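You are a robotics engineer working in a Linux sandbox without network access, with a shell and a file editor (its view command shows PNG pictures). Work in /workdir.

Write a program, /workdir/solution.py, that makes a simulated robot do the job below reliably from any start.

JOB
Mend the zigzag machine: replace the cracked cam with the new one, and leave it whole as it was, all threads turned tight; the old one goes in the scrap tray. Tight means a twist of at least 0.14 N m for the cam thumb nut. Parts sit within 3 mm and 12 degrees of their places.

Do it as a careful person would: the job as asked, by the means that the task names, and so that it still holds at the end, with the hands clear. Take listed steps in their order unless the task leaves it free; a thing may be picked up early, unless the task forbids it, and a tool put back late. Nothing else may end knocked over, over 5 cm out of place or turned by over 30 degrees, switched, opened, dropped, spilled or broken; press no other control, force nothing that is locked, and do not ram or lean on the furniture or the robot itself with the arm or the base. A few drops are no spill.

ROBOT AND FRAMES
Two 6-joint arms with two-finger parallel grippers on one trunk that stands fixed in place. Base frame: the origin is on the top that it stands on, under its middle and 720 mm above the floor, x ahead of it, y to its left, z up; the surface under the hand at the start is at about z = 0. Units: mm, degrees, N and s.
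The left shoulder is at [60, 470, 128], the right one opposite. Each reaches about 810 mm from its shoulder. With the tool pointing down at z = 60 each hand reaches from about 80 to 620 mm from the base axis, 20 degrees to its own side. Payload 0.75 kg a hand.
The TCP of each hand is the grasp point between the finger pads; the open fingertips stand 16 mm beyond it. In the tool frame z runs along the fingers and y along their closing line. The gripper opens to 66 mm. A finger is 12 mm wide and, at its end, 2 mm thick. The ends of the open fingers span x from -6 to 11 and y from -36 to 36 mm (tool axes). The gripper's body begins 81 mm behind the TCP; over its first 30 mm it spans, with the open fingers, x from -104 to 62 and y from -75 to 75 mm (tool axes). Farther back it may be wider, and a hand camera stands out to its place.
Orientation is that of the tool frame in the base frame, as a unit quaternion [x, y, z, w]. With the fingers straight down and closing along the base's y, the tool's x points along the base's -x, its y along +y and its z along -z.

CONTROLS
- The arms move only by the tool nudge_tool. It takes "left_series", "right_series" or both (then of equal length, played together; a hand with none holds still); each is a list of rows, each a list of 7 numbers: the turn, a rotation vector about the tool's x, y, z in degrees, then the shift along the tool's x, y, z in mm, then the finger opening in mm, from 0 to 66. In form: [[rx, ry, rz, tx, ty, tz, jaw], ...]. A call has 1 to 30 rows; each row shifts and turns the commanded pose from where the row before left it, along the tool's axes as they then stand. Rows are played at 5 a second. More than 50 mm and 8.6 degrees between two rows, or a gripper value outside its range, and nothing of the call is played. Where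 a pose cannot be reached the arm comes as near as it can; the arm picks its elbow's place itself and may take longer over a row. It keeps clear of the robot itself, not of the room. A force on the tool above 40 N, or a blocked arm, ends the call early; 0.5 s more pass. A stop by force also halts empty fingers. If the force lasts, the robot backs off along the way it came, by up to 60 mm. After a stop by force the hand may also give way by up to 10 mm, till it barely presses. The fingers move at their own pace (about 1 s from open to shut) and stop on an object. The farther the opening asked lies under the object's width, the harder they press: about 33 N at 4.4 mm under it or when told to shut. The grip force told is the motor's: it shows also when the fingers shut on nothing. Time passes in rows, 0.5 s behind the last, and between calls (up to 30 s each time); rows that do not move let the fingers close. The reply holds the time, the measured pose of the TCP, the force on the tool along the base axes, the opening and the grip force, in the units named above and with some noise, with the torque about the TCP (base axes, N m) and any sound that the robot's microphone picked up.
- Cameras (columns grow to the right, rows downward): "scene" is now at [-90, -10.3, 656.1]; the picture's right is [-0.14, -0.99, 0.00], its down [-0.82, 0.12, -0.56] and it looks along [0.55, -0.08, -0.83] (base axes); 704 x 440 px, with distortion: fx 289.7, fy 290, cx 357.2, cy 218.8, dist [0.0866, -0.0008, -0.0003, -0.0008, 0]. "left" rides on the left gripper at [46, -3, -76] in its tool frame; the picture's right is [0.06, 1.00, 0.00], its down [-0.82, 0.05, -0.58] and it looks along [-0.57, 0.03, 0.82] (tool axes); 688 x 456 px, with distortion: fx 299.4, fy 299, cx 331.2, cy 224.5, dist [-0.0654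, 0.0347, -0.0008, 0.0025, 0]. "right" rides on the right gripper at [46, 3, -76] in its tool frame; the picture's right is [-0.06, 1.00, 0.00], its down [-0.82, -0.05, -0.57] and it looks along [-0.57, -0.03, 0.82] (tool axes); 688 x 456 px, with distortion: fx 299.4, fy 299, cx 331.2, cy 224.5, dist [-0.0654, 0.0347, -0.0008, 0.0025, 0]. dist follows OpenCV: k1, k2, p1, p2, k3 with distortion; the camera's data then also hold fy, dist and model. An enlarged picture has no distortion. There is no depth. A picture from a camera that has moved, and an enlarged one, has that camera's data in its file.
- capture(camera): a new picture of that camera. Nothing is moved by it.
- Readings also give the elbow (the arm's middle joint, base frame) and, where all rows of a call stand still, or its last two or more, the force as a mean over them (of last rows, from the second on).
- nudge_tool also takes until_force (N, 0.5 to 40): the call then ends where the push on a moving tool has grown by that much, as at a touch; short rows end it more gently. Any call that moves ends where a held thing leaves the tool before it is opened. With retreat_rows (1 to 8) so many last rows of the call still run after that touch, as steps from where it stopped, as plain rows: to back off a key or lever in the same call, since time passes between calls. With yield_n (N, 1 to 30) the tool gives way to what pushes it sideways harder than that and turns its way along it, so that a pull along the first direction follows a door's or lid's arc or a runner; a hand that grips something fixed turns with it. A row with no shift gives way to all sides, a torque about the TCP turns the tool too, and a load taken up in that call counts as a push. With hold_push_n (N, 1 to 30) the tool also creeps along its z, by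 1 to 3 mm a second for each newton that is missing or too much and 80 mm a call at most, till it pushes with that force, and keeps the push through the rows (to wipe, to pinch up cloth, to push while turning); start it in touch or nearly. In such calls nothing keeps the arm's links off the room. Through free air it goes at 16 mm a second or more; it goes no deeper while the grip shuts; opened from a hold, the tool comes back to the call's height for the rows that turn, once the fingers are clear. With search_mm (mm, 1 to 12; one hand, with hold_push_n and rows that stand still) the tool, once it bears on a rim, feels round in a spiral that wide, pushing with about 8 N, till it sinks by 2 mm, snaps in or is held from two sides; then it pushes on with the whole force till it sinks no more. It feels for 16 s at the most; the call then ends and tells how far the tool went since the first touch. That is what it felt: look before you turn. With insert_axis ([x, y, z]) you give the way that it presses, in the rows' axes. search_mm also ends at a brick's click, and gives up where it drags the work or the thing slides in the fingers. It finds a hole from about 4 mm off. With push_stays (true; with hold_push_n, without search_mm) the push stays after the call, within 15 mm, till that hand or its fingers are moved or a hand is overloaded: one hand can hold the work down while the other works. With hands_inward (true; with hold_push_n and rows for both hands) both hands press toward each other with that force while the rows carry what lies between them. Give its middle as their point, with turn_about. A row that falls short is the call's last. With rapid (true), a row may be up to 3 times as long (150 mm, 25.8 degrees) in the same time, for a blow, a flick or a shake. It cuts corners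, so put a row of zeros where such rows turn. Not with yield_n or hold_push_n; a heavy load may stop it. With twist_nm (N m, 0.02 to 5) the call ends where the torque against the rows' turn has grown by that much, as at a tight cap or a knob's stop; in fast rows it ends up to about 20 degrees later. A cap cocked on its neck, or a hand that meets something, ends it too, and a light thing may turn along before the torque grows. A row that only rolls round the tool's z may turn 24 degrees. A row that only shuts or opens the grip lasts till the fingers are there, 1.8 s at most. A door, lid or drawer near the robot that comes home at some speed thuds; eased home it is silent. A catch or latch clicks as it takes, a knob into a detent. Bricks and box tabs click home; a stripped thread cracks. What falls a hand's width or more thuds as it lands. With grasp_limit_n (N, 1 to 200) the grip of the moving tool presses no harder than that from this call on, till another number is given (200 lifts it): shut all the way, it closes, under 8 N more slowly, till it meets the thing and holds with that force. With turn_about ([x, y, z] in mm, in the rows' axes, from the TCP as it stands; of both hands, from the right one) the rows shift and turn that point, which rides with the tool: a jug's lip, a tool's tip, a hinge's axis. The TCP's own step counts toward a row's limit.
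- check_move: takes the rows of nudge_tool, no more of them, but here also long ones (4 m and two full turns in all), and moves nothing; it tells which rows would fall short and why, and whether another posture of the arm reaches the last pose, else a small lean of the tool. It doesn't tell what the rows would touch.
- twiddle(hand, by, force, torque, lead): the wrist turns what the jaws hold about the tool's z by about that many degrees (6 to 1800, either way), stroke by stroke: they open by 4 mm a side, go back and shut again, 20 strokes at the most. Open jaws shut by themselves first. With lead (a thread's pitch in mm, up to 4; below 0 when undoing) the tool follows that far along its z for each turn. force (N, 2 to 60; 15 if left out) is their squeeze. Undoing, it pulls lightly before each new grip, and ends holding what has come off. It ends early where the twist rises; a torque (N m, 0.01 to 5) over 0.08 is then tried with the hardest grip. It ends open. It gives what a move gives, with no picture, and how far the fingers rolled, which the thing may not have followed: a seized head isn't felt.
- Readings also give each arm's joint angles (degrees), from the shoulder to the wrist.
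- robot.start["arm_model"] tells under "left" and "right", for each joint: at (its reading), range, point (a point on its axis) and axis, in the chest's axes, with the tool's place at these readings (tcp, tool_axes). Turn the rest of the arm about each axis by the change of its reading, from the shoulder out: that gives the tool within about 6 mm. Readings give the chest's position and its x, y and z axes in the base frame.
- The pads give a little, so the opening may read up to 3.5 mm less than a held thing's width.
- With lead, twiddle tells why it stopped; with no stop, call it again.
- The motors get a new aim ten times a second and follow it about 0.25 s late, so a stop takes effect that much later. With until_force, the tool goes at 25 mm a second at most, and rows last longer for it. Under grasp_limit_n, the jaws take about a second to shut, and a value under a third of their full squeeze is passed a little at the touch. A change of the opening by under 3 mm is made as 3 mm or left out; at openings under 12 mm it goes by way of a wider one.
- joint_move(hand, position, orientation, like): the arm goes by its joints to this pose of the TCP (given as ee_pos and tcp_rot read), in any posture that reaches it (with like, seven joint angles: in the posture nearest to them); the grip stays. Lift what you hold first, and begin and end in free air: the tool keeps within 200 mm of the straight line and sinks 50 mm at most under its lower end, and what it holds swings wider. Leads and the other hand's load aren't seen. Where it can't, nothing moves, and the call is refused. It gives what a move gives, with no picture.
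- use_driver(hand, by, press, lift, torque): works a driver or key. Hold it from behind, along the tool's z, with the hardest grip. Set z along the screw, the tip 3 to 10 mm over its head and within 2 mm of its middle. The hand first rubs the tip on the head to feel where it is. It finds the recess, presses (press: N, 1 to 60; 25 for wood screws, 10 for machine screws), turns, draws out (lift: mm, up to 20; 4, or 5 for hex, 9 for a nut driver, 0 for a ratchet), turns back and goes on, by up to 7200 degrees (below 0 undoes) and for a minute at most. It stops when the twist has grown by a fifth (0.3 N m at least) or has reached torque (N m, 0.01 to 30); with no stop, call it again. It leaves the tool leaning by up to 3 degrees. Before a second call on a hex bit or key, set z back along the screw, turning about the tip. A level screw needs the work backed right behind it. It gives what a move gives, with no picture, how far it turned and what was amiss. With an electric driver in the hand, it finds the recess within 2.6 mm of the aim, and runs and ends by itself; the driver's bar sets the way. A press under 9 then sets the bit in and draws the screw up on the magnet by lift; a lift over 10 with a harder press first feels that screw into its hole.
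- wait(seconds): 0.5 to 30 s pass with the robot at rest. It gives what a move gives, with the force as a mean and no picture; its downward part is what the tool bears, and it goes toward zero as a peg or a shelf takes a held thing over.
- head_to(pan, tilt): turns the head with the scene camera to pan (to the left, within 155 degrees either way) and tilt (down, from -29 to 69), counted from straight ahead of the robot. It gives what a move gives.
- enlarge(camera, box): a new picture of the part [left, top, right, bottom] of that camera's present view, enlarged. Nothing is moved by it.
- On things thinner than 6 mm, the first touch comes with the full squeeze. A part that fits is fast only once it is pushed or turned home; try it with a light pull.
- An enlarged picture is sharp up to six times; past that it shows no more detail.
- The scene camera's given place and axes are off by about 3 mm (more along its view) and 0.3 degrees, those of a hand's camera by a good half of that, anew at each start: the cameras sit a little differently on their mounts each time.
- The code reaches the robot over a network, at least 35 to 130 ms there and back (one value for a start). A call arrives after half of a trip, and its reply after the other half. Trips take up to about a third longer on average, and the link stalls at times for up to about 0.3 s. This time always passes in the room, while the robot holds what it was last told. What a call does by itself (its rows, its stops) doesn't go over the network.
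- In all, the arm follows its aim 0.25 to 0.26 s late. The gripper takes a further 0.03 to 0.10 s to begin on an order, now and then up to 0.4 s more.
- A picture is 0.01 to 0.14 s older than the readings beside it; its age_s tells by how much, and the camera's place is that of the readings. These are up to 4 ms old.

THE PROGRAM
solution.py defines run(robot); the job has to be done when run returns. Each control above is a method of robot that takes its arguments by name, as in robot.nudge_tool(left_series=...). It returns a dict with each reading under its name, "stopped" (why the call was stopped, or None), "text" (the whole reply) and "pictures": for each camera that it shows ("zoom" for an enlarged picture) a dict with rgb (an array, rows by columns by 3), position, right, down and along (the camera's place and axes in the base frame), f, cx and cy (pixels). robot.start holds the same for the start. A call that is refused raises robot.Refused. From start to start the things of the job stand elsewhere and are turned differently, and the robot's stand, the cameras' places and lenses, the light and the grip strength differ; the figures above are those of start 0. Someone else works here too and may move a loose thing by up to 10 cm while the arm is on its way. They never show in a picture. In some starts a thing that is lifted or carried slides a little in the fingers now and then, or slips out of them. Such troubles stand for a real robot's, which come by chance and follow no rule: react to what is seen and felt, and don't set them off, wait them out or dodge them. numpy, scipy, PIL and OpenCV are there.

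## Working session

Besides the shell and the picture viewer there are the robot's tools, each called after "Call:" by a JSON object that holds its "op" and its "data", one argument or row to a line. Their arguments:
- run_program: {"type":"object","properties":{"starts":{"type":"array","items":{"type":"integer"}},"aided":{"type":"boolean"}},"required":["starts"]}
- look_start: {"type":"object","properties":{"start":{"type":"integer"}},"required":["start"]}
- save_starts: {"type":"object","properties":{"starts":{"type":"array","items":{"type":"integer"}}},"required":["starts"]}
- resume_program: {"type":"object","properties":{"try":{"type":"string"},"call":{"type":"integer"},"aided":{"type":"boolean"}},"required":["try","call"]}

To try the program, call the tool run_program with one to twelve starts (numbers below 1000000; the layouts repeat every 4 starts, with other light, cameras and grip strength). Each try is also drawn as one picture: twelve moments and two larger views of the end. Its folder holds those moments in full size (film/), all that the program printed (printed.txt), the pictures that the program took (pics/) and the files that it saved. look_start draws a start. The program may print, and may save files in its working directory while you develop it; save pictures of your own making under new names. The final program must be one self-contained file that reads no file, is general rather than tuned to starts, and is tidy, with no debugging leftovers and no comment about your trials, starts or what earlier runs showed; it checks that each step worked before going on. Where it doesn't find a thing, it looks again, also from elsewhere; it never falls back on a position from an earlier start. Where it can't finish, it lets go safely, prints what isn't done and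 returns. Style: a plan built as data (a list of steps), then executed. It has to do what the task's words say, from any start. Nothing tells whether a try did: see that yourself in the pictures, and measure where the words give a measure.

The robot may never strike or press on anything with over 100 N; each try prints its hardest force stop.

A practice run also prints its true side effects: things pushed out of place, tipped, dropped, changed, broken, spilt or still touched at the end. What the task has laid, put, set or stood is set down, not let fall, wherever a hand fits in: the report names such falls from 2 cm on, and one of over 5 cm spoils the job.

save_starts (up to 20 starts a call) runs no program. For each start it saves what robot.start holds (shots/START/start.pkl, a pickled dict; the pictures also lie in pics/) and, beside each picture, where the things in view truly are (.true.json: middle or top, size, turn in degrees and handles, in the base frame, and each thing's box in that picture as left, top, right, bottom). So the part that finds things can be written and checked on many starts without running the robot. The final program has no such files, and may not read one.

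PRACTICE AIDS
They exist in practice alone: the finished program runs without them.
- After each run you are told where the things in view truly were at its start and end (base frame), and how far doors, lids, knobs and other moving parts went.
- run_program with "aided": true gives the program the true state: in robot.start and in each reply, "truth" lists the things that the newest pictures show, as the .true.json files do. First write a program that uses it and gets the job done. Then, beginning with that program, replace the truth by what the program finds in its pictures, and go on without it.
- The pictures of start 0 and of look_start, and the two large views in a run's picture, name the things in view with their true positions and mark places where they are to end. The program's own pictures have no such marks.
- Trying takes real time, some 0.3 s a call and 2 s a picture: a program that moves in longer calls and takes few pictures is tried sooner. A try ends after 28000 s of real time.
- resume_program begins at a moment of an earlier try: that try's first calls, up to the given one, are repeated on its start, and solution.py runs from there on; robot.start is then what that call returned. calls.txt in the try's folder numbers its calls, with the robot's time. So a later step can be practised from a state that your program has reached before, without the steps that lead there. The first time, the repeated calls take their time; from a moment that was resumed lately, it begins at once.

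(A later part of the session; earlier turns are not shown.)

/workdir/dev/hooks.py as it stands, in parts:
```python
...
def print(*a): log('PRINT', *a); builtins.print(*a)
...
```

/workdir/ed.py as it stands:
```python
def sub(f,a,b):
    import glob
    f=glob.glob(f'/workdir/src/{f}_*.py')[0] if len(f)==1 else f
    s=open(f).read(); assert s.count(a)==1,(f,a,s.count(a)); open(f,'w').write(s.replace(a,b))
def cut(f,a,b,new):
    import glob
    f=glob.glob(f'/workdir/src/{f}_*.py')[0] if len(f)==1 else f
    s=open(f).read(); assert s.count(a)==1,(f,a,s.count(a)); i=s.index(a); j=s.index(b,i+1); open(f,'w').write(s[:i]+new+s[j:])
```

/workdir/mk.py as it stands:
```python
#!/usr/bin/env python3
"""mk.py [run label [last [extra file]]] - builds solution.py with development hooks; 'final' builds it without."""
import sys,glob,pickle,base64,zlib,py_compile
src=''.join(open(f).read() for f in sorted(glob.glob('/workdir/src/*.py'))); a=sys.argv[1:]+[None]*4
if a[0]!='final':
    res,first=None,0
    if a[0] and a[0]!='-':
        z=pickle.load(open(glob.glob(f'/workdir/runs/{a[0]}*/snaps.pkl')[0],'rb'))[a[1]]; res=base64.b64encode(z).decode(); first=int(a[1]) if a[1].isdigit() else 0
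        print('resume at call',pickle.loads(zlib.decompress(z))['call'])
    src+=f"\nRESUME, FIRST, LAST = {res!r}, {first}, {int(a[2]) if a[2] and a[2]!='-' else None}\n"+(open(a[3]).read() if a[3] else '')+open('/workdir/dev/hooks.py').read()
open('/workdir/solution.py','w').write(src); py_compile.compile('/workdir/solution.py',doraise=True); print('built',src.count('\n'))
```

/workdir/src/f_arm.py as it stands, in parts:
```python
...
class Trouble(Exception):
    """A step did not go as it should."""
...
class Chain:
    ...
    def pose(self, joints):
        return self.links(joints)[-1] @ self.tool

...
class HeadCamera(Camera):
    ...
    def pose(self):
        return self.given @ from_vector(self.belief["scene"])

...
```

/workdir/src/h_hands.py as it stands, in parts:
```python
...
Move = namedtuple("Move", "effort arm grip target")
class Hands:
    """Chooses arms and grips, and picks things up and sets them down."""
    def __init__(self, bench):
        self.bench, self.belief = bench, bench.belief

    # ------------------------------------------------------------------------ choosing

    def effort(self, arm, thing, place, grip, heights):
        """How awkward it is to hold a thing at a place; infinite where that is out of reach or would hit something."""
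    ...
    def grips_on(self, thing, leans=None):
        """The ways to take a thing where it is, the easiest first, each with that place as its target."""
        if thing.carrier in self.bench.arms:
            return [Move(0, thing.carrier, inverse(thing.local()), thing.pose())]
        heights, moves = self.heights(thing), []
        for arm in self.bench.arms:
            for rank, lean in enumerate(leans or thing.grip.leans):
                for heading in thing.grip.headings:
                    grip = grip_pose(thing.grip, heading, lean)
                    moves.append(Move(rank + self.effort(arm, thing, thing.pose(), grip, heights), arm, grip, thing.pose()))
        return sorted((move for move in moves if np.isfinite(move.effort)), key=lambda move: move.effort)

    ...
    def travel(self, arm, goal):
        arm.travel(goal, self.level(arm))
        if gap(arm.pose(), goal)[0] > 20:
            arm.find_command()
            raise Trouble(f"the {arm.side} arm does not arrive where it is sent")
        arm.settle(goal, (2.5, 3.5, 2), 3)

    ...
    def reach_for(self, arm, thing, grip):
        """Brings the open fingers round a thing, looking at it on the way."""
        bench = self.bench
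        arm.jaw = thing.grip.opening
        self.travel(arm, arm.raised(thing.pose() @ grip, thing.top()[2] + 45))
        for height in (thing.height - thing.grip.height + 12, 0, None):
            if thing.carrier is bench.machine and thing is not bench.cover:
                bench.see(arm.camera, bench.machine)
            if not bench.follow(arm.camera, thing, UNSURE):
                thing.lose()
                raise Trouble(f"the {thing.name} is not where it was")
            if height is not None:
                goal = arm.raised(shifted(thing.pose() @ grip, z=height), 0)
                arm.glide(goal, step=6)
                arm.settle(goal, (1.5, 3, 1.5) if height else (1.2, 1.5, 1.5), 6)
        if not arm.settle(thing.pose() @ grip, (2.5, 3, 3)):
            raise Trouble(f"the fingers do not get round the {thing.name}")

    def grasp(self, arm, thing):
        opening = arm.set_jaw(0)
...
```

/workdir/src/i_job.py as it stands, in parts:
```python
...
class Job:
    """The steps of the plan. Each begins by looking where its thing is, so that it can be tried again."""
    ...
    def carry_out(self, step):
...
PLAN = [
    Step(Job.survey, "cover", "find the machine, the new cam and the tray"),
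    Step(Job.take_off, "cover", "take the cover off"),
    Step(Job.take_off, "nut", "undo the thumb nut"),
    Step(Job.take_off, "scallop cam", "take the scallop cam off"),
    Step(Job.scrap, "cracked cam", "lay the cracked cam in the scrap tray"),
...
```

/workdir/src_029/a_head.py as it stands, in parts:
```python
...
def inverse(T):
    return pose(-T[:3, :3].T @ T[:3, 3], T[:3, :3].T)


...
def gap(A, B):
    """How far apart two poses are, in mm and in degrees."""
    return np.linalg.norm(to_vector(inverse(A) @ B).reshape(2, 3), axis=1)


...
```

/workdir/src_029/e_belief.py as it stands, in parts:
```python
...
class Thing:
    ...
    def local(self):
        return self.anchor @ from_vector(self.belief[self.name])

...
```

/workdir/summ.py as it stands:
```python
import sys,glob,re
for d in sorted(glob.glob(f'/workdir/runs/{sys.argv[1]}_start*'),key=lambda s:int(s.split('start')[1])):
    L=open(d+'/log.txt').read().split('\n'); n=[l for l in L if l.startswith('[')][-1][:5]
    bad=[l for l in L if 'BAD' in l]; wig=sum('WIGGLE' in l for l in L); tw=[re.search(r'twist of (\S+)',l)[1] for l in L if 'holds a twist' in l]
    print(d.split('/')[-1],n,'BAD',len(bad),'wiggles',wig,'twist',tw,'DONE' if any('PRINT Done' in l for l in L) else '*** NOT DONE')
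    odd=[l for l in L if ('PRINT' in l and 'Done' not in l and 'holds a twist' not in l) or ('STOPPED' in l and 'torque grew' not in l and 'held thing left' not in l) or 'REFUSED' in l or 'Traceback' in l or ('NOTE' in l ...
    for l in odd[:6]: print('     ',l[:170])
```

Call:
{"op": "run_program", "data": {
  "starts": [79,81,82,83,84,85,86,87],
  "aided": true
}}

```text
start 79: the program ran to its end; ended at 27 s after 35 calls; force stops 0; side effects: none; picture: runs/034_start79/film.png
truly, at the start (base frame, mm): new cam middle [165.0, 320.0, 8.0], turned -65.0 degrees; top cover middle [195.0, 57.0, 230.0], turned -90.0 degrees; scrap tray top [145.0, -260.0, 4.0], turned -90.0 degrees; leaflet middle [427.0, -336.0, 133.0], turned -93.0 degrees; fabric bolt middle [360.0, -800.0, 203.0], turned -91.0 degrees; scrap tray middle [145.0, -260.0, 13.0], turned -90.0 degrees
truly, at the end (base frame, mm): new cam middle [165.0, 320.0, 8.0], turned -65.0 degrees; top cover middle [195.0, 57.0, 230.0], turned -90.0 degrees; scrap tray top [145.0, -260.0, 4.0], turned -90.0 degrees; leaflet middle [427.0, -336.0, 133.0], turned -93.0 degrees; fabric bolt middle [360.0, -800.0, 203.0], turned -91.0 degrees; scrap tray middle [145.0, -260.0, 13.0], turned -90.0 degrees
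variant right arm
take the cover off: no hand can bring the cover to a free place
take the cover off: no hand can bring the cover to a free place
take the cover off: no hand can bring the cover to a free place
take the cover off: no hand can bring the cover to a free place
take the cover off: no hand can bring the cover to a free place
NOT done take the cover off

start 81: the program ran to its end; ended at 656 s after 467 calls; force stops 0; side effects: none; picture: runs/034_start81/film.png
truly, at the start (base frame, mm): new cam middle [165.0, 320.0, 8.0], turned -65.0 degrees; top cover middle [195.0, 57.0, 230.0], turned -90.0 degrees; scrap tray top [145.0, -260.0, 4.0], turned -90.0 degrees; leaflet middle [425.0, -315.0, 133.0], turned -81.0 degrees; fabric bolt middle [360.0, -800.0, 203.0], turned -91.0 degrees; scrap tray middle [145.0, -260.0, 13.0], turned -90.0 degrees
truly, at the end (base frame, mm): top cover middle [195.0, 57.0, 230.0], turned -90.0 degrees; cracked cam middle [148.0, -256.0, 12.0], turned -90.0 degrees; scrap tray top [145.0, -260.0, 4.0], turned -90.0 degrees; leaflet middle [425.0, -315.0, 133.0], turned -81.0 degrees; fabric bolt middle [360.0, -800.0, 203.0], turned -91.0 degrees; scrap tray middle [145.0, -260.0, 13.0], turned -90.0 degrees
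variant steep leans
the nut holds a twist of 0.29 N m
Done

start 82: the program ran to its end; ended at 780 s after 534 calls; force stops 0; side effects: none; picture: runs/034_start82/film.png
truly, at the start (base frame, mm): new cam middle [165.0, 320.0, 8.0], turned -65.0 degrees; top cover middle [195.0, 57.0, 230.0], turned -90.0 degrees; scrap tray top [145.0, -260.0, 4.0], turned -90.0 degrees; leaflet middle [464.0, -315.0, 133.0], turned -74.0 degrees; fabric bolt middle [360.0, -800.0, 203.0], turned -91.0 degrees; scrap tray middle [145.0, -260.0, 13.0], turned -90.0 degrees
truly, at the end (base frame, mm): top cover middle [196.0, 57.0, 230.0], turned -90.0 degrees; cracked cam middle [152.0, -260.0, 12.0], turned -91.0 degrees; scrap tray top [145.0, -260.0, 4.0], turned -90.0 degrees; leaflet middle [464.0, -315.0, 133.0], turned -74.0 degrees; fabric bolt middle [360.0, -800.0, 203.0], turned -91.0 degrees; scrap tray middle [145.0, -260.0, 13.0], turned -90.0 degrees
variant steep leans
take the cover off: the left arm was stopped: stopped in row 15 (left hand): the held thing left the tool; the commanded pose is now the measured one
fit the new cam: the left arm was stopped: a pose is out of reach
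the nut holds a twist of 0.24 N m
Done

start 83: the program ran to its end; ended at 762 s after 509 calls; force stops 0; side effects: none; picture: runs/034_start83/film.png
truly, at the start (base frame, mm): new cam middle [165.0, 320.0, 8.0], turned -65.0 degrees; top cover middle [195.0, 57.0, 230.0], turned -90.0 degrees; scrap tray top [145.0, -260.0, 4.0], turned -90.0 degrees; leaflet middle [427.0, -336.0, 133.0], turned -93.0 degrees; fabric bolt middle [360.0, -800.0, 203.0], turned -91.0 degrees; scrap tray middle [145.0, -260.0, 13.0], turned -90.0 degrees
truly, at the end (base frame, mm): top cover middle [194.0, 57.0, 230.0], turned -90.0 degrees; cracked cam middle [149.0, -253.0, 12.0], turned -149.0 degrees; scrap tray top [145.0, -260.0, 4.0], turned -90.0 degrees; leaflet middle [427.0, -336.0, 133.0], turned -93.0 degrees; fabric bolt middle [360.0, -800.0, 203.0], turned -91.0 degrees; scrap tray middle [145.0, -260.0, 13.0], turned -90.0 degrees
variant steepest leans
the nut holds a twist of 0.22 N m
Done

start 84: the program ran to its end; ended at 29 s after 35 calls; force stops 0; side effects: none; picture: runs/034_start84/film.png
truly, at the start (base frame, mm): new cam middle [165.0, 320.0, 8.0], turned -65.0 degrees; top cover middle [195.0, 57.0, 230.0], turned -90.0 degrees; scrap tray top [145.0, -260.0, 4.0], turned -90.0 degrees; leaflet middle [411.0, -307.0, 133.0], turned -86.0 degrees; fabric bolt middle [360.0, -800.0, 203.0], turned -91.0 degrees; scrap tray middle [145.0, -260.0, 13.0], turned -90.0 degrees
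truly, at the end (base frame, mm): new cam middle [165.0, 320.0, 8.0], turned -65.0 degrees; top cover middle [195.0, 57.0, 230.0], turned -90.0 degrees; scrap tray top [145.0, -260.0, 4.0], turned -90.0 degrees; leaflet middle [411.0, -307.0, 133.0], turned -86.0 degrees; fabric bolt middle [360.0, -800.0, 203.0], turned -91.0 degrees; scrap tray middle [145.0, -260.0, 13.0], turned -90.0 degrees
variant right arm
take the cover off: no hand can bring the cover to a free place
take the cover off: no hand can bring the cover to a free place
take the cover off: no hand can bring the cover to a free place
take the cover off: no hand can bring the cover to a free place
take the cover off: no hand can bring the cover to a free place
NOT done take the cover off

start 85: the program ran to its end; ended at 670 s after 469 calls; force stops 0; side effects: none; picture: runs/034_start85/film.png
truly, at the start (base frame, mm): new cam middle [165.0, 320.0, 8.0], turned -65.0 degrees; top cover middle [195.0, 57.0, 230.0], turned -90.0 degrees; scrap tray top [145.0, -260.0, 4.0], turned -90.0 degrees; leaflet middle [425.0, -315.0, 133.0], turned -81.0 degrees; fabric bolt middle [360.0, -800.0, 203.0], turned -91.0 degrees; scrap tray middle [145.0, -260.0, 13.0], turned -90.0 degrees
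truly, at the end (base frame, mm): top cover middle [195.0, 58.0, 230.0], turned -90.0 degrees; cracked cam middle [149.0, -257.0, 12.0], turned -91.0 degrees; scrap tray top [145.0, -260.0, 4.0], turned -90.0 degrees; leaflet middle [425.0, -315.0, 133.0], turned -81.0 degrees; fabric bolt middle [360.0, -800.0, 203.0], turned -91.0 degrees; scrap tray middle [145.0, -260.0, 13.0], turned -90.0 degrees
variant steep leans
the nut holds a twist of 0.28 N m
Done

start 86: the program ran to its end; ended at 688 s after 480 calls; force stops 0; side effects: none; picture: runs/034_start86/film.png
truly, at the start (base frame, mm): new cam middle [165.0, 320.0, 8.0], turned -65.0 degrees; top cover middle [195.0, 57.0, 230.0], turned -90.0 degrees; scrap tray top [145.0, -260.0, 4.0], turned -90.0 degrees; leaflet middle [464.0, -315.0, 133.0], turned -74.0 degrees; fabric bolt middle [360.0, -800.0, 203.0], turned -91.0 degrees; scrap tray middle [145.0, -260.0, 13.0], turned -90.0 degrees
truly, at the end (base frame, mm): top cover middle [195.0, 57.0, 230.0], turned -90.0 degrees; cracked cam middle [151.0, -258.0, 12.0], turned -150.0 degrees; scrap tray top [145.0, -260.0, 4.0], turned -90.0 degrees; leaflet middle [464.0, -315.0, 133.0], turned -74.0 degrees; fabric bolt middle [360.0, -800.0, 203.0], turned -91.0 degrees; scrap tray middle [145.0, -260.0, 13.0], turned -90.0 degrees
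variant steepest leans
the nut holds a twist of 0.22 N m
Done

start 87: the program ran to its end; ended at 435 s after 287 calls; force stops 0; side effects: none; picture: runs/034_start87/film.png
truly, at the start (base frame, mm): new cam middle [165.0, 320.0, 8.0], turned -65.0 degrees; top cover middle [195.0, 57.0, 230.0], turned -90.0 degrees; scrap tray top [145.0, -260.0, 4.0], turned -90.0 degrees; leaflet middle [427.0, -336.0, 133.0], turned -93.0 degrees; fabric bolt middle [360.0, -800.0, 203.0], turned -91.0 degrees; scrap tray middle [145.0, -260.0, 13.0], turned -90.0 degrees
truly, at the end (base frame, mm): new cam middle [165.0, 320.0, 8.0], turned -65.0 degrees; scallop cam middle [292.0, 447.0, 8.0], turned -29.0 degrees; top cover middle [474.0, 440.0, 40.0], turned -44.0 degrees; cam thumb nut middle [351.0, 381.0, 6.0], turned 86.0 degrees; cracked cam middle [147.0, -256.0, 12.0], turned -90.0 degrees; scrap tray top [145.0, -260.0, 4.0], turned -90.0 degrees; leaflet middle [427.0, -336.0, 133.0], turned -93.0 degrees; fabric bolt middle [360.0, -800.0, 203.0], turned -91.0 degrees; scrap tray middle [145.0, -260.0, 13.0], turned -90.0 degrees
variant steep leans
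fit the new cam: the left arm was stopped: a pose is out of reach
fit the new cam: the left arm was stopped: a pose is out of reach
fit the new cam: the left arm was stopped: a pose is out of reach
fit the new cam: the left arm was stopped: a pose is out of reach
fit the new cam: the left arm was stopped: a pose is out of reach
NOT done fit the new cam
```

```bash
cd /workdir && grep -n -B7 -A2 "out of reach" runs/034_start87/log.txt | head -14 | cut -c1-420; grep -h "choose new" runs/034_start8[1256]/log.txt runs/032_start7[0-3]/log.txt| cut -c1-200; python3 summ.py 034 | grep -v "no hand" | cut -c1-150 | head -30
```

```text
223-[213]   see#76 tray by scene: ok  sup 1.00 n 80 sh [1.] step [ 0. -0.  0.  0. -0.  0.] m2 0.0 -> [ 141.5 -260.7    0. ] yaw -0.2 tilt 0.2 TRUE [145.0, -260.0, 13.0] yaw 0.0 tilt 0 z [0.0, 25.0]
224-[214]   see#77 new cam by scene: ok  sup 0.93 n 57 sh [0.89 1.   1.  ] step [-0.  -0.   0.1  0.  -0.  -0. ] m2 0.0 -> [163.6 320.    0.3] yaw 25.0 tilt 0.1 TRUE [165.0, 320.0, 8.0] yaw 25.0 tilt 0 z [0.0, 16.0]
225-[215] choose new cam (np.float64(9.5), 'left', 'az', -95, 'lean', 24, array([192.54,   4.61, 242.95,  -0.31,   0.14])) cpu 0.0
226-[216]   l glide t=334 tips [164.  317.8  63.6] miss [0.7 0.8 2.4] [ 0.1 -0.6  0.1] q [ 32 -39 156  24  53 -75] F [0.7, 0.6, 3.6] jaw 37.6/0.1
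227-[217]   see#78 new cam by left: ok  sup 0.88 n 54 sh [0.81 1.   1.  ] step [-1.7  0.1 -0.2  0.1  0.1 -0.6] m2 1.4 -> [163.4 319.8   0.3] yaw 24.7 tilt 0.2 TRUE [165.0, 320.0, 8.0] yaw 25.0 tilt 0 z [0.0, 16.0]
228-[218]   l glide t=337 tips [164.3 317.   31.6] miss [1.1 0.1 2. ] [-0.3 -0.7  0.3] q [ 32 -33 160  29  44 -82] F [0.5, 0.3, 4.6] jaw 37.6/0.1
229-[219]   see#79 new cam by left: ok  sup 0.89 n 55 sh [0.83 1.   1.  ] step [-0.3 -0.2 -0.   0.1 -0.  -0.1] m2 0.5 -> [163.3 319.8   0.3] yaw 24.8 tilt 0.2 TRUE [165.0, 320.0, 8.0] yaw 25.0 tilt 0 z [0.0, 16.0]
230:[220] NOTE nudge_tool {} | left hand out of reach, approached as far as the arm can: row 4 (row 4: the arm would meet the robot's body; short by 5.0 mm and 0.0 degrees)
231:[220] PRINT fit the new cam: the left arm was stopped: a pose is out of reach
232-[222]   l glide t=346 tips [300.6 465.  302.8] miss [ 0.4 -5.2 -4.8] [ 0.6  0.9 -1.5] q [  3 -19  92  -3 108   3] F [-1.9, -1.7, -3.0] jaw 37.6/0.1
233-[223] === STEP 5 fit the new cam t 347.4 cpu 42
--
239-[229]   see#85 tray by scene: ok  sup 1.00 n 80 sh [1.] step [-0.  0.  0.  0. -0. -0.] m2 0.0 -> [ 141.6 -260.8   -0. ] yaw -0.2 tilt 0.2 TRUE [145.0, -260.0, 13.0] yaw 0.0 tilt 0 z [0.0, 25.0]
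240-[230]   see#86 new cam by scene: ok  sup 0.93 n 57 sh [0.89 1.   1.  ] step [-0.   0.   0.1  0.  -0.   0.1] m2 0.0 -> [163.4 319.8   0.4] yaw 24.9 tilt 0.2 TRUE [165.0, 320.0, 8.0] yaw 25.0 tilt 0 z [0.0, 16.0]
[207] choose new cam (np.float64(10.4), 'left', 'az', -95, 'lean', 24, array([194.3 ,   6.06, 242.71,   0.13,   0.09])) cpu 0.0
[229] choose new cam (np.float64(10.1), 'left', 'az', -95, 'lean', 24, array([193.83,   7.62, 242.67,   0.1 ,   0.08])) cpu 0.0
[246] choose new cam (np.float64(11.3), 'left', 'az', -125, 'lean', 24, array([193.83,   7.55, 242.6 ,   0.11,   0.07])) cpu 0.0
[203] choose new cam (np.float64(10.0), 'left', 'az', -95, 'lean', 24, array([195.15,   4.6 , 242.91,   0.13,   0.03])) cpu 0.0
[220] choose new cam (np.float64(4.9), 'left', 'az', -35, 'lean', 12, array([192.04,   8.04, 242.64,   0.08,   0.11])) cpu 0.0
[212] choose new cam (np.float64(4.9), 'left', 'az', -35, 'lean', 12, array([193.73,   7.91, 243.01,   0.11,   0.1 ])) cpu 0.0
[234] choose new cam (np.float64(5.0), 'left', 'az', -35, 'lean', 12, array([192.98,   5.44, 242.77,   0.05,   0.07])) cpu 0.0
[207] choose new cam (np.float64(4.9), 'left', 'az', -20, 'lean', 12, array([194.88,   2.27, 242.64,   0.06,   0.02])) cpu 0.0
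[217] choose new cam (np.float64(4.8), 'left', 'az', -20, 'lean', 12, array([195.07,   6.42, 242.85,   0.17,   0.04])) cpu 0.0
034_start79 [ 35] BAD 0 wiggles 0 twist [] *** NOT DONE
      [  0] PRINT variant right arm
034_start81 [467] BAD 0 wiggles 1 twist ['0.29'] DONE
      [  0] PRINT variant steep leans
034_start82 [534] BAD 1 wiggles 7 twist ['0.24'] DONE
      [  0] PRINT variant steep leans
      [ 32] NOTE nudge_tool {} | stopped in row 15 (left hand): the held thing left the tool; the commanded pose is now the measured one
      [ 32] PRINT take the cover off: the left arm was stopped: stopped in row 15 (left hand): the held thing left the tool; the commanded pose is now
      [235] PRINT fit the new cam: the left arm was stopped: a pose is out of reach
034_start83 [509] BAD 0 wiggles 2 twist ['0.22'] DONE
      [  0] PRINT variant steepest leans
034_start84 [ 35] BAD 0 wiggles 0 twist [] *** NOT DONE
      [  0] PRINT variant right arm
034_start85 [469] BAD 0 wiggles 1 twist ['0.28'] DONE
      [  0] PRINT variant steep leans
034_start86 [480] BAD 0 wiggles 1 twist ['0.22'] DONE
      [  0] PRINT variant steepest leans
034_start87 [287] BAD 0 wiggles 0 twist [] *** NOT DONE
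      [  0] PRINT variant steep leans
      [220] PRINT fit the new cam: the left arm was stopped: a pose is out of reach
      [236] PRINT fit the new cam: the left arm was stopped: a pose is out of reach
      [252] PRINT fit the new cam: the left arm was stopped: a pose is out of reach
      [268] PRINT fit the new cam: the left arm was stopped: a pose is out of reach
      [284] PRINT fit the new cam: the left arm was stopped: a pose is out of reach
```

```bash
cd /workdir && python3 - <<'EOF'
from ed import *
sub('h','''        self.bench, self.belief = bench, bench.belief
''','''        self.bench, self.belief = bench, bench.belief
        self.missed = []  # the tool poses of grips that a hand did not get to
''')
sub('h','''                    moves.append(Move(rank + self.effort(arm, thing, thing.pose(), grip, heights), arm, grip, thing.pose()))
''','''                    misses = sum((gap(thing.pose() @ grip, T) < (20, 25)).all() for T in self.missed)
                    moves.append(Move(rank + 6 * misses + self.effort(arm, thing, thing.pose(), grip, heights), arm, grip, None))
''')
sub('h','the easiest first, each with that place as its target."""','the easiest first, as moves without a target."""')
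sub('h','Move(0, thing.carrier, inverse(thing.local()), thing.pose())','Move(0, thing.carrier, inverse(thing.local()), None)')
sub('h','''        arm.jaw = thing.grip.opening
        self.travel(''','''        arm.jaw = thing.grip.opening
        self.missed.append(thing.pose() @ grip)
        self.travel(''')
sub('h','''            raise Trouble(f"the fingers do not get round the {thing.name}")
''','''            raise Trouble(f"the fingers do not get round the {thing.name}")
        self.missed.pop()
''')
EOF
cat > dev/t10.py <<'EOF'

def experiment(robot):
    job = Job(robot); b = job.bench; old = Hands.grips_on
    kind = 2 if abs(int(robot.start['pictures']['scene']['rgb'].sum()) - SUM87) < 1 else 0
    print('variant', ['right arm', 'steepest leans', 'steep leans'][kind])
    def grips_on(self, thing, leans=None):
        if kind and not leans and thing is not b.nut: leans = ((40, 30) if thing is b.cover else (36, 24))[kind - 1:][:1]
        moves = old(self, thing, leans)
        return ([m for m in moves if m.arm.side == 'right'] or moves) if kind == 0 and thing is not b.cover else (moves or old(self, thing))
    Hands.grips_on = grips_on
    for step in PLAN:
        if not job.carry_out(step): return print('NOT done', step.text)
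    print('Done')
EOF
python3 - <<'EOF'
import glob,numpy as np
from PIL import Image
f=sorted(glob.glob('/workdir/runs/034_start87/pics/*scene.png')); print(f[:2])
open('/workdir/dev/t10.py','a').write(f"SUM87 = {int(np.array(Image.open(f[0]).convert('RGB')).sum()) if f else 0}\n")
EOF
./mk.py - - - dev/t10.py
```

```text
['/workdir/runs/034_start87/pics/000_scene.png']
built 1696
```

Call:
{"op": "run_program", "data": {
  "starts": [87,79,84,88,89,90],
  "aided": true
}}

```text
start 87: the program ran to its end; ended at 853 s after 546 calls; force stops 0; side effects: none; picture: runs/035_start87/film.png
truly, at the start (base frame, mm): new cam middle [165.0, 320.0, 8.0], turned -65.0 degrees; top cover middle [195.0, 57.0, 230.0], turned -90.0 degrees; scrap tray top [145.0, -260.0, 4.0], turned -90.0 degrees; leaflet middle [427.0, -336.0, 133.0], turned -93.0 degrees; fabric bolt middle [360.0, -800.0, 203.0], turned -91.0 degrees; scrap tray middle [145.0, -260.0, 13.0], turned -90.0 degrees
truly, at the end (base frame, mm): top cover middle [195.0, 57.0, 230.0], turned -90.0 degrees; cracked cam middle [147.0, -256.0, 12.0], turned -111.0 degrees; scrap tray top [145.0, -260.0, 4.0], turned -90.0 degrees; leaflet middle [427.0, -336.0, 133.0], turned -93.0 degrees; fabric bolt middle [360.0, -800.0, 203.0], turned -91.0 degrees; scrap tray middle [145.0, -260.0, 13.0], turned -90.0 degrees
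variant right arm
fit the new cam: the new cam is not where it was
the nut holds a twist of 0.27 N m
Done

start 79: the program ran to its end; ended at 417 s after 317 calls; force stops 0; side effects: none; picture: runs/035_start79/film.png
truly, at the start (base frame, mm): new cam middle [165.0, 320.0, 8.0], turned -65.0 degrees; top cover middle [195.0, 57.0, 230.0], turned -90.0 degrees; scrap tray top [145.0, -260.0, 4.0], turned -90.0 degrees; leaflet middle [427.0, -336.0, 133.0], turned -93.0 degrees; fabric bolt middle [360.0, -800.0, 203.0], turned -91.0 degrees; scrap tray middle [145.0, -260.0, 13.0], turned -90.0 degrees
truly, at the end (base frame, mm): new cam middle [195.0, 5.0, 209.0], turned -90.0 degrees; scallop cam middle [287.0, -250.0, 8.0], turned 110.0 degrees; top cover middle [508.0, 429.0, 40.0], turned -60.0 degrees; cam thumb nut middle [228.0, -380.0, 6.0], turned 43.0 degrees; cracked cam middle [147.0, -257.0, 12.0], turned -110.0 degrees; scrap tray top [145.0, -260.0, 4.0], turned -90.0 degrees; leaflet middle [427.0, -336.0, 133.0], turned -93.0 degrees; fabric bolt middle [360.0, -800.0, 203.0], turned -91.0 degrees; scrap tray middle [145.0, -260.0, 13.0], turned -90.0 degrees
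variant right arm
put the scallop cam back: no hand can bring the scallop cam to a free place
put the scallop cam back: no hand can bring the scallop cam to a free place
put the scallop cam back: no hand can bring the scallop cam to a free place
put the scallop cam back: no hand can bring the scallop cam to a free place
put the scallop cam back: no hand can bring the scallop cam to a free place
NOT done put the scallop cam back

start 84: the program ran to its end; ended at 407 s after 296 calls; force stops 0; side effects: none; picture: runs/035_start84/film.png
truly, at the start (base frame, mm): new cam middle [165.0, 320.0, 8.0], turned -65.0 degrees; top cover middle [195.0, 57.0, 230.0], turned -90.0 degrees; scrap tray top [145.0, -260.0, 4.0], turned -90.0 degrees; leaflet middle [411.0, -307.0, 133.0], turned -86.0 degrees; fabric bolt middle [360.0, -800.0, 203.0], turned -91.0 degrees; scrap tray middle [145.0, -260.0, 13.0], turned -90.0 degrees
truly, at the end (base frame, mm): new cam middle [195.0, 5.0, 209.0], turned -90.0 degrees; scallop cam middle [267.0, -302.0, 8.0], turned 129.0 degrees; top cover middle [480.0, 451.0, 40.0], turned -46.0 degrees; cam thumb nut middle [210.0, -381.0, 6.0], turned 133.0 degrees; cracked cam middle [146.0, -256.0, 12.0], turned -111.0 degrees; scrap tray top [145.0, -260.0, 4.0], turned -90.0 degrees; leaflet middle [411.0, -307.0, 133.0], turned -86.0 degrees; fabric bolt middle [360.0, -800.0, 203.0], turned -91.0 degrees; scrap tray middle [145.0, -260.0, 13.0], turned -90.0 degrees
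variant right arm
fit the new cam: the new cam is not where it was
put the scallop cam back: no hand can bring the scallop cam to a free place
put the scallop cam back: no hand can bring the scallop cam to a free place
put the scallop cam back: no hand can bring the scallop cam to a free place
put the scallop cam back: no hand can bring the scallop cam to a free place
put the scallop cam back: no hand can bring the scallop cam to a free place
NOT done put the scallop cam back

start 88: the program ran to its end; ended at 390 s after 301 calls; force stops 0; side effects: none; picture: runs/035_start88/film.png
truly, at the start (base frame, mm): new cam middle [165.0, 320.0, 8.0], turned -65.0 degrees; top cover middle [195.0, 57.0, 230.0], turned -90.0 degrees; scrap tray top [145.0, -260.0, 4.0], turned -90.0 degrees; leaflet middle [411.0, -307.0, 133.0], turned -86.0 degrees; fabric bolt middle [360.0, -800.0, 203.0], turned -91.0 degrees; scrap tray middle [145.0, -260.0, 13.0], turned -90.0 degrees
truly, at the end (base frame, mm): new cam middle [195.0, 5.0, 209.0], turned -90.0 degrees; scallop cam middle [269.0, -284.0, 8.0], turned 129.0 degrees; top cover middle [507.0, 436.0, 40.0], turned -60.0 degrees; cam thumb nut middle [222.0, -381.0, 6.0], turned 42.0 degrees; cracked cam middle [146.0, -257.0, 12.0], turned -111.0 degrees; scrap tray top [145.0, -260.0, 4.0], turned -90.0 degrees; leaflet middle [411.0, -307.0, 133.0], turned -86.0 degrees; fabric bolt middle [360.0, -800.0, 203.0], turned -91.0 degrees; scrap tray middle [145.0, -260.0, 13.0], turned -90.0 degrees
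variant right arm
put the scallop cam back: no hand can bring the scallop cam to a free place
put the scallop cam back: no hand can bring the scallop cam to a free place
put the scallop cam back: no hand can bring the scallop cam to a free place
put the scallop cam back: no hand can bring the scallop cam to a free place
put the scallop cam back: no hand can bring the scallop cam to a free place
NOT done put the scallop cam back

start 89: the program ran to its end; ended at 699 s after 490 calls; force stops 0; side effects: none; picture: runs/035_start89/film.png
truly, at the start (base frame, mm): new cam middle [165.0, 320.0, 8.0], turned -65.0 degrees; top cover middle [195.0, 57.0, 230.0], turned -90.0 degrees; scrap tray top [145.0, -260.0, 4.0], turned -90.0 degrees; leaflet middle [425.0, -315.0, 133.0], turned -81.0 degrees; fabric bolt middle [360.0, -800.0, 203.0], turned -91.0 degrees; scrap tray middle [145.0, -260.0, 13.0], turned -90.0 degrees
truly, at the end (base frame, mm): top cover middle [195.0, 57.0, 230.0], turned -90.0 degrees; cracked cam middle [146.0, -256.0, 12.0], turned -110.0 degrees; scrap tray top [145.0, -260.0, 4.0], turned -90.0 degrees; leaflet middle [425.0, -315.0, 133.0], turned -81.0 degrees; fabric bolt middle [360.0, -800.0, 203.0], turned -91.0 degrees; scrap tray middle [145.0, -260.0, 13.0], turned -90.0 degrees
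variant right arm
the nut holds a twist of 0.28 N m
Done

start 90: the program ran to its end; ended at 763 s after 514 calls; force stops 0; side effects: none; picture: runs/035_start90/film.png
truly, at the start (base frame, mm): new cam middle [165.0, 320.0, 8.0], turned -65.0 degrees; top cover middle [195.0, 57.0, 230.0], turned -90.0 degrees; scrap tray top [145.0, -260.0, 4.0], turned -90.0 degrees; leaflet middle [464.0, -315.0, 133.0], turned -74.0 degrees; fabric bolt middle [360.0, -800.0, 203.0], turned -91.0 degrees; scrap tray middle [145.0, -260.0, 13.0], turned -90.0 degrees
truly, at the end (base frame, mm): top cover middle [196.0, 57.0, 230.0], turned -90.0 degrees; cracked cam middle [148.0, -257.0, 12.0], turned -111.0 degrees; scrap tray top [145.0, -260.0, 4.0], turned -90.0 degrees; leaflet middle [464.0, -315.0, 133.0], turned -74.0 degrees; fabric bolt middle [360.0, -800.0, 203.0], turned -91.0 degrees; scrap tray middle [145.0, -260.0, 13.0], turned -90.0 degrees
variant right arm
the nut holds a twist of 0.26 N m
Done
```

```bash
cd /workdir && ls && wc -l src/*.py && cat dev/t10.py && cat src/h_hands.py
```

```text
__pycache__
an1.py
an2.py
an3.py
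an4.py
ba.py
ba0.pkl
ba2.py
cb.py
cb2.py
cb3.py
cb4.py
cb5.py
db.py
dev
ed.py
fb.py
final_031.py
log.txt
margins.py
mk.py
mk.sh
mock.py
mont.py
off.py
pert.py
pics
reach.py
refit.py
runs
rv.py
shots
show.py
slips.py
solution.py
src
src_025
src_029
start0
summ.py
tl.py
tw.py
vt.py
   81 src/a_head.py
   72 src/b_shapes.py
   66 src/c_models.py
  174 src/d_vision.py
   76 src/e_belief.py
  304 src/f_arm.py
  210 src/g_bench.py
  246 src/h_hands.py
  341 src/i_job.py
 1570 total

def experiment(robot):
    job = Job(robot); b = job.bench; old = Hands.grips_on
    kind = 2 if abs(int(robot.start['pictures']['scene']['rgb'].sum()) - SUM87) < 1 else 0
    print('variant', ['right arm', 'steepest leans', 'steep leans'][kind])
    def grips_on(self, thing, leans=None):
        if kind and not leans and thing is not b.nut: leans = ((40, 30) if thing is b.cover else (36, 24))[kind - 1:][:1]
        moves = old(self, thing, leans)
        return ([m for m in moves if m.arm.side == 'right'] or moves) if kind == 0 and thing is not b.cover else (moves or old(self, thing))
    Hands.grips_on = grips_on
    for step in PLAN:
        if not job.carry_out(step): return print('NOT done', step.text)
    print('Done')
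SUM87 = 110533879


# ---------------------------------------------------------------------------- handling things

def grip_pose(grip, heading, lean):
    """The tool's pose in the axes of a thing that it holds."""
    return pose((0, 0, grip.height)) @ pointing_down(heading, lean) @ pose((-PAD_MIDDLE, 0, -TIP))


def on_deck(T):
    """Whether a pose lies up on the machine and not down on the table."""
    return T[2, 3] > DECK_TOP - 30


Move = namedtuple("Move", "effort arm grip target")


class Hands:
    """Chooses arms and grips, and picks things up and sets them down."""

    def __init__(self, bench):
        self.bench, self.belief = bench, bench.belief
        self.missed = []  # the tool poses of grips that a hand did not get to

    # ------------------------------------------------------------------------ choosing

    def effort(self, arm, thing, place, grip, heights):
        """How awkward it is to hold a thing at a place; infinite where that is out of reach or would hit something."""
        table, T = self.bench.table, place @ grip
        tips = (T @ TIPS)[:3, 3]
        radius = np.linalg.norm(tips[:2] - arm.shoulder[:2])
        hand = np.vstack([tips + share * (transform(T, HAND_POINTS) - tips) for share in (.5, .75, 1)])
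        if not 120 < radius < 660 or (hand[:, 2] < heights[0][table.cells(hand)] + 10).any():
            return np.inf
        joints = arm.posture(T)
        rise = max(thing.grip.clear - place[2, 3], 4) if on_deck(place) else 20
        if joints is None or abs(joints[5]) > 120 or arm.posture(shifted(T, z=rise)) is None:
            return np.inf
        elbow, wrist = arm.chain.pivots(arm.chain.links(joints))[[2, 4]]
        forearm = np.linspace(elbow, wrist, 8)[2:]
        if (forearm[:, 2] < heights[1][table.cells(forearm)] + 45).any():
            return np.inf
        crowding = (hand[:, 2] < heights[1][table.cells(hand)] + 10).mean()
        return (joints[5] / 60) ** 2 + (joints[3] / 30) ** 2 + (radius / 400) ** 2 + (50 / joints[2]) ** 2 + 30 * crowding

    def heights(self, thing):
        """Height maps of what the hand has to keep off, with a narrow and a wide margin."""
        stack = [other for other in self.bench.known() if other.carrier is self.bench.machine and other is not self.bench.cover]
        return [self.bench.table.heights([thing] + stack, margin) for margin in (10, 32)]

    def grips_on(self, thing, leans=None):
        """The ways to take a thing where it is, the easiest first, as moves without a target."""
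        if thing.carrier in self.bench.arms:
            return [Move(0, thing.carrier, inverse(thing.local()), None)]
        heights, moves = self.heights(thing), []
        for arm in self.bench.arms:
            for rank, lean in enumerate(leans or thing.grip.leans):
                for heading in thing.grip.headings:
                    grip = grip_pose(thing.grip, heading, lean)
                    misses = sum((gap(thing.pose() @ grip, T) < (20, 25)).all() for T in self.missed)
                    moves.append(Move(rank + 6 * misses + self.effort(arm, thing, thing.pose(), grip, heights), arm, grip, None))
        return sorted((move for move in moves if np.isfinite(move.effort)), key=lambda move: move.effort)

    def choose(self, thing, grips, targets):
        """The easiest move from one of these grips to one of these targets, or None."""
        heights, best = self.heights(thing), Move(np.inf, None, None, None)
        for first, arm, grip, _ in grips:
            for target in targets if first + 1 < best.effort else ():
                effort = first + self.effort(arm, thing, target, grip, heights)
                if effort < best.effort:
                    best = Move(effort, arm, grip, target)
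        return best if best.arm else None

    def free_places(self, thing, arms):
        """Places on the bare table, well apart from everything else, that suit these arms: each one's cost and poses."""
        table, long = self.bench.table, thing is self.bench.cover
        places = grid(np.arange(12, 600, 16), np.arange(-560, 560, 16), [0], np.arange(-90, 90, 15) if long else [0])
        radius = np.max([np.linalg.norm(places[:, :2] - arm.shoulder[:2], axis=1) for arm in arms], 0)
        room = table.room()
        if long:
            along = np.c_[-np.sin(np.radians(places[:, 3])), np.cos(np.radians(places[:, 3]))]
            spare = np.min([room[table.cells(places[:, :2] + k * along)] for k in range(-110, 111, 22)], 0) - 52
            cost = ((radius - 440) / 80) ** 2 + (places[:, 3] / 40) ** 2 - np.minimum(spare, 40) / 8
        else:
            spare, way = room[table.cells(places)] - 30, np.linalg.norm(places[:, :3] - self.bench.machine.top(), axis=1)
            cost = ((radius - 320) / 80) ** 2 + way / 100 - np.minimum(spare, 40) / 10
        cost += 8 * (places[:, 0] < 170)  # near the table's edge, and where it would hide the rest
        cost[(spare < 5) | (radius > 640)] = np.inf
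        for _ in range(16):
            if np.isfinite(cost.min()):
                x, y, z, yaw = places[cost.argmin()]
                yield cost.min(), [upright(x, y, z, yaw + turn) for turn in range(0, 360, 180 if long else 20)]
                cost[(np.linalg.norm(places[:, :2] - (x, y), axis=1) < 50) & (abs(places[:, 3] - yaw) < 40)] = np.inf

    def choose_aside(self, thing, leans=None, also_for=None):
        """The easiest move to a free place on the table, which may also have to suit a given arm."""
        grips, moves = self.grips_on(thing, leans), []
        for arm in self.bench.arms:
            for cost, targets in self.free_places(thing, [arm, also_for or arm]):
                move = self.choose(thing, [grip for grip in grips if grip.arm is arm], targets)
                if move:
                    moves.append(move._replace(effort=move.effort + cost))
                    break
        if not moves:
            raise Trouble(f"no hand can bring the {thing.name} to a free place")
        return min(moves, key=lambda move: move.effort)

    # ------------------------------------------------------------------------ moving

    def load(self, arm):
        return next((thing for thing in self.bench.known() if thing.carrier is arm), None)

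    def level(self, arm):
        """The height at which the fingertips and their load pass over everything."""
        load = self.load(arm)
        tops = [thing.top()[2] for thing in self.bench.known() if thing is not load]
        return max(tops + [STUD_TOP + 5]) + 25 + (load.grip.height if load else 0)

    def travel(self, arm, goal):
        arm.travel(goal, self.level(arm))
        if gap(arm.pose(), goal)[0] > 20:
            arm.find_command()
            raise Trouble(f"the {arm.side} arm does not arrive where it is sent")
        arm.settle(goal, (2.5, 3.5, 2), 3)

    def rest(self, arm):
        for _ in range(2):
            if gap(arm.pose(), arm.home)[0] > 30:
                arm.travel(arm.home, self.level(arm))
                arm.find_command()

    def peer(self, thing):
        """Looks for a lost thing with the hand cameras, which see behind the machine too."""
        for arm in self.bench.arms:
            for x, y in ((380, 130), (330, 380), (130, 230)):
                point = np.array([x, y * np.sign(arm.shoulder[1]), 0])
                over = upright(*point[:2], 300, arm.bearing(point)) @ pose((-40, 0, 0)) @ pointing_down(0, -10) @ inverse(TIPS)
                arm.jaw = 66
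                arm.travel(arm.raised(over, 0), self.level(arm))
                if self.bench.search_near(arm.camera, thing, point, 170):
                    self.rest(arm)
                    return True
            self.rest(arm)
        return False

    def holding(self, thing, target):
        """The tool pose at which the held thing is at the target."""
        return target @ inverse(thing.local())

    def grips(self, arm, thing):
        return abs(arm.opening() - thing.grip.width) < 2.5

    def check_hold(self, thing):
        """Looks how the thing lies in the fingers now."""
        arm = thing.carrier
        if not self.grips(arm, thing):
            raise Trouble(f"the {thing.name} is not in the fingers as it should be")
        self.belief.loosen(thing.name, .4 * np.array(IN_HAND))
        if not self.bench.follow(arm.camera, thing, 3 * np.array(IN_HAND)):
            raise Trouble(f"the {thing.name} does not show in the fingers")

    def reach_for(self, arm, thing, grip):
        """Brings the open fingers round a thing, looking at it on the way."""
        bench = self.bench
        arm.jaw = thing.grip.opening
        self.missed.append(thing.pose() @ grip)
        self.travel(arm, arm.raised(thing.pose() @ grip, thing.top()[2] + 45))
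        for height in (thing.height - thing.grip.height + 12, 0, None):
            if thing.carrier is bench.machine and thing is not bench.cover:
                bench.see(arm.camera, bench.machine)
            if not bench.follow(arm.camera, thing, UNSURE):
                thing.lose()
                raise Trouble(f"the {thing.name} is not where it was")
            if height is not None:
                goal = arm.raised(shifted(thing.pose() @ grip, z=height), 0)
                arm.glide(goal, step=6)
                arm.settle(goal, (1.5, 3, 1.5) if height else (1.2, 1.5, 1.5), 6)
        if not arm.settle(thing.pose() @ grip, (2.5, 3, 3)):
            raise Trouble(f"the fingers do not get round the {thing.name}")
        self.missed.pop()

    def grasp(self, arm, thing):
        opening = arm.set_jaw(0)
        if not self.grips(arm, thing):
            arm.set_jaw(thing.grip.opening + 6)
            raise Trouble(f"the fingers shut to {opening} mm on the {thing.name}")

    def take_over(self, arm, thing):
        self.grasp(arm, thing)
        thing.put(arm, inverse(arm.pose()) @ thing.pose(), (1, 1, .5, .7, .7, 2))
        self.check_hold(thing)

    def lift(self, thing):
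        """Draws a held thing straight up till it is clear of the table or of the spindle."""
        arm, start = thing.carrier, thing.pose()
        height = STUD_TOP + (20 if thing is self.bench.cover else 9) if on_deck(start) else start[2, 3] + 20
        for extra in (0, 6, 12):
            if thing.pose()[2, 3] < height - 5:
                arm.glide(self.holding(thing, shifted(start, z=height + extra - start[2, 3])), step=6)
        if thing.pose()[2, 3] < height - 5:
            raise Trouble(f"the {thing.name} does not come up")

    def press(self, thing, target, depth):
        """Lowers a held thing as if to this depth under the target; tells how high over the target it stays."""
        thing.carrier.glide(self.holding(thing, shifted(target, z=-depth)), step=3)
        return thing.pose()[2, 3] - target[2, 3]

    def wiggle(self, thing, target, depth, swing=4.0):
        """Like press, but slides the thing to and fro on what it bears on, so that it can drop in."""
        off = unit(thing.pose()[:2, 3] - target[:2, 3])
        across = off[::-1] * (1, -1)
        path = [shifted(target, *swing * way, -depth) for way in (-off, 0 * off, across, -across, 0 * off, off, 0 * off)]
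        thing.carrier.glide(*(self.holding(thing, T) for T in path), step=2)
        return thing.pose()[2, 3] - target[2, 3]

    def let_go(self, thing, carrier, sigma):
        """Opens the fingers round a thing that now bears on its carrier, and draws back."""
        arm, T = thing.carrier, thing.pose()
        arm.glide(arm.pose())
        arm.set_jaw(thing.grip.opening)
        T = upright(*T[:3, 3], yaw_of(T))
        thing.put(carrier, inverse(carrier.pose()) @ T if carrier else T, sigma)
        arm.glide(arm.raised(arm.pose(), thing.top()[2] + 25), step=8)

    def set_down(self, thing, target):
        """Sets a held thing down at the target, feeling for the surface; tells whether it then shows there."""
        arm = thing.carrier
        self.belief.loosen(thing.name, IN_HAND)
        self.bench.see(arm.camera, thing)
        arm.glide(self.holding(thing, shifted(target, z=6)), step=8)
        for depth in (5, 10, 15):
            height = self.press(thing, target, depth)
            if height > 3 - depth:
                break
        if height > 12:
            raise Trouble(f"the {thing.name} does not get down to where it is to be left")
        self.let_go(thing, None, ON_TABLE)
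        thing.anchor[2, 3] = target[2, 3]
        return self.bench.see(arm.camera, thing)

    def leave(self, thing, target):
        """Carries a held thing to a place on the table and sets it down there."""
        self.bench.table.give_up(target[:3, 3])
        self.travel(thing.carrier, self.holding(thing, shifted(target, z=25)))
        if not self.set_down(thing, target):
            raise Trouble(f"the {thing.name} does not show where it was set down")
```

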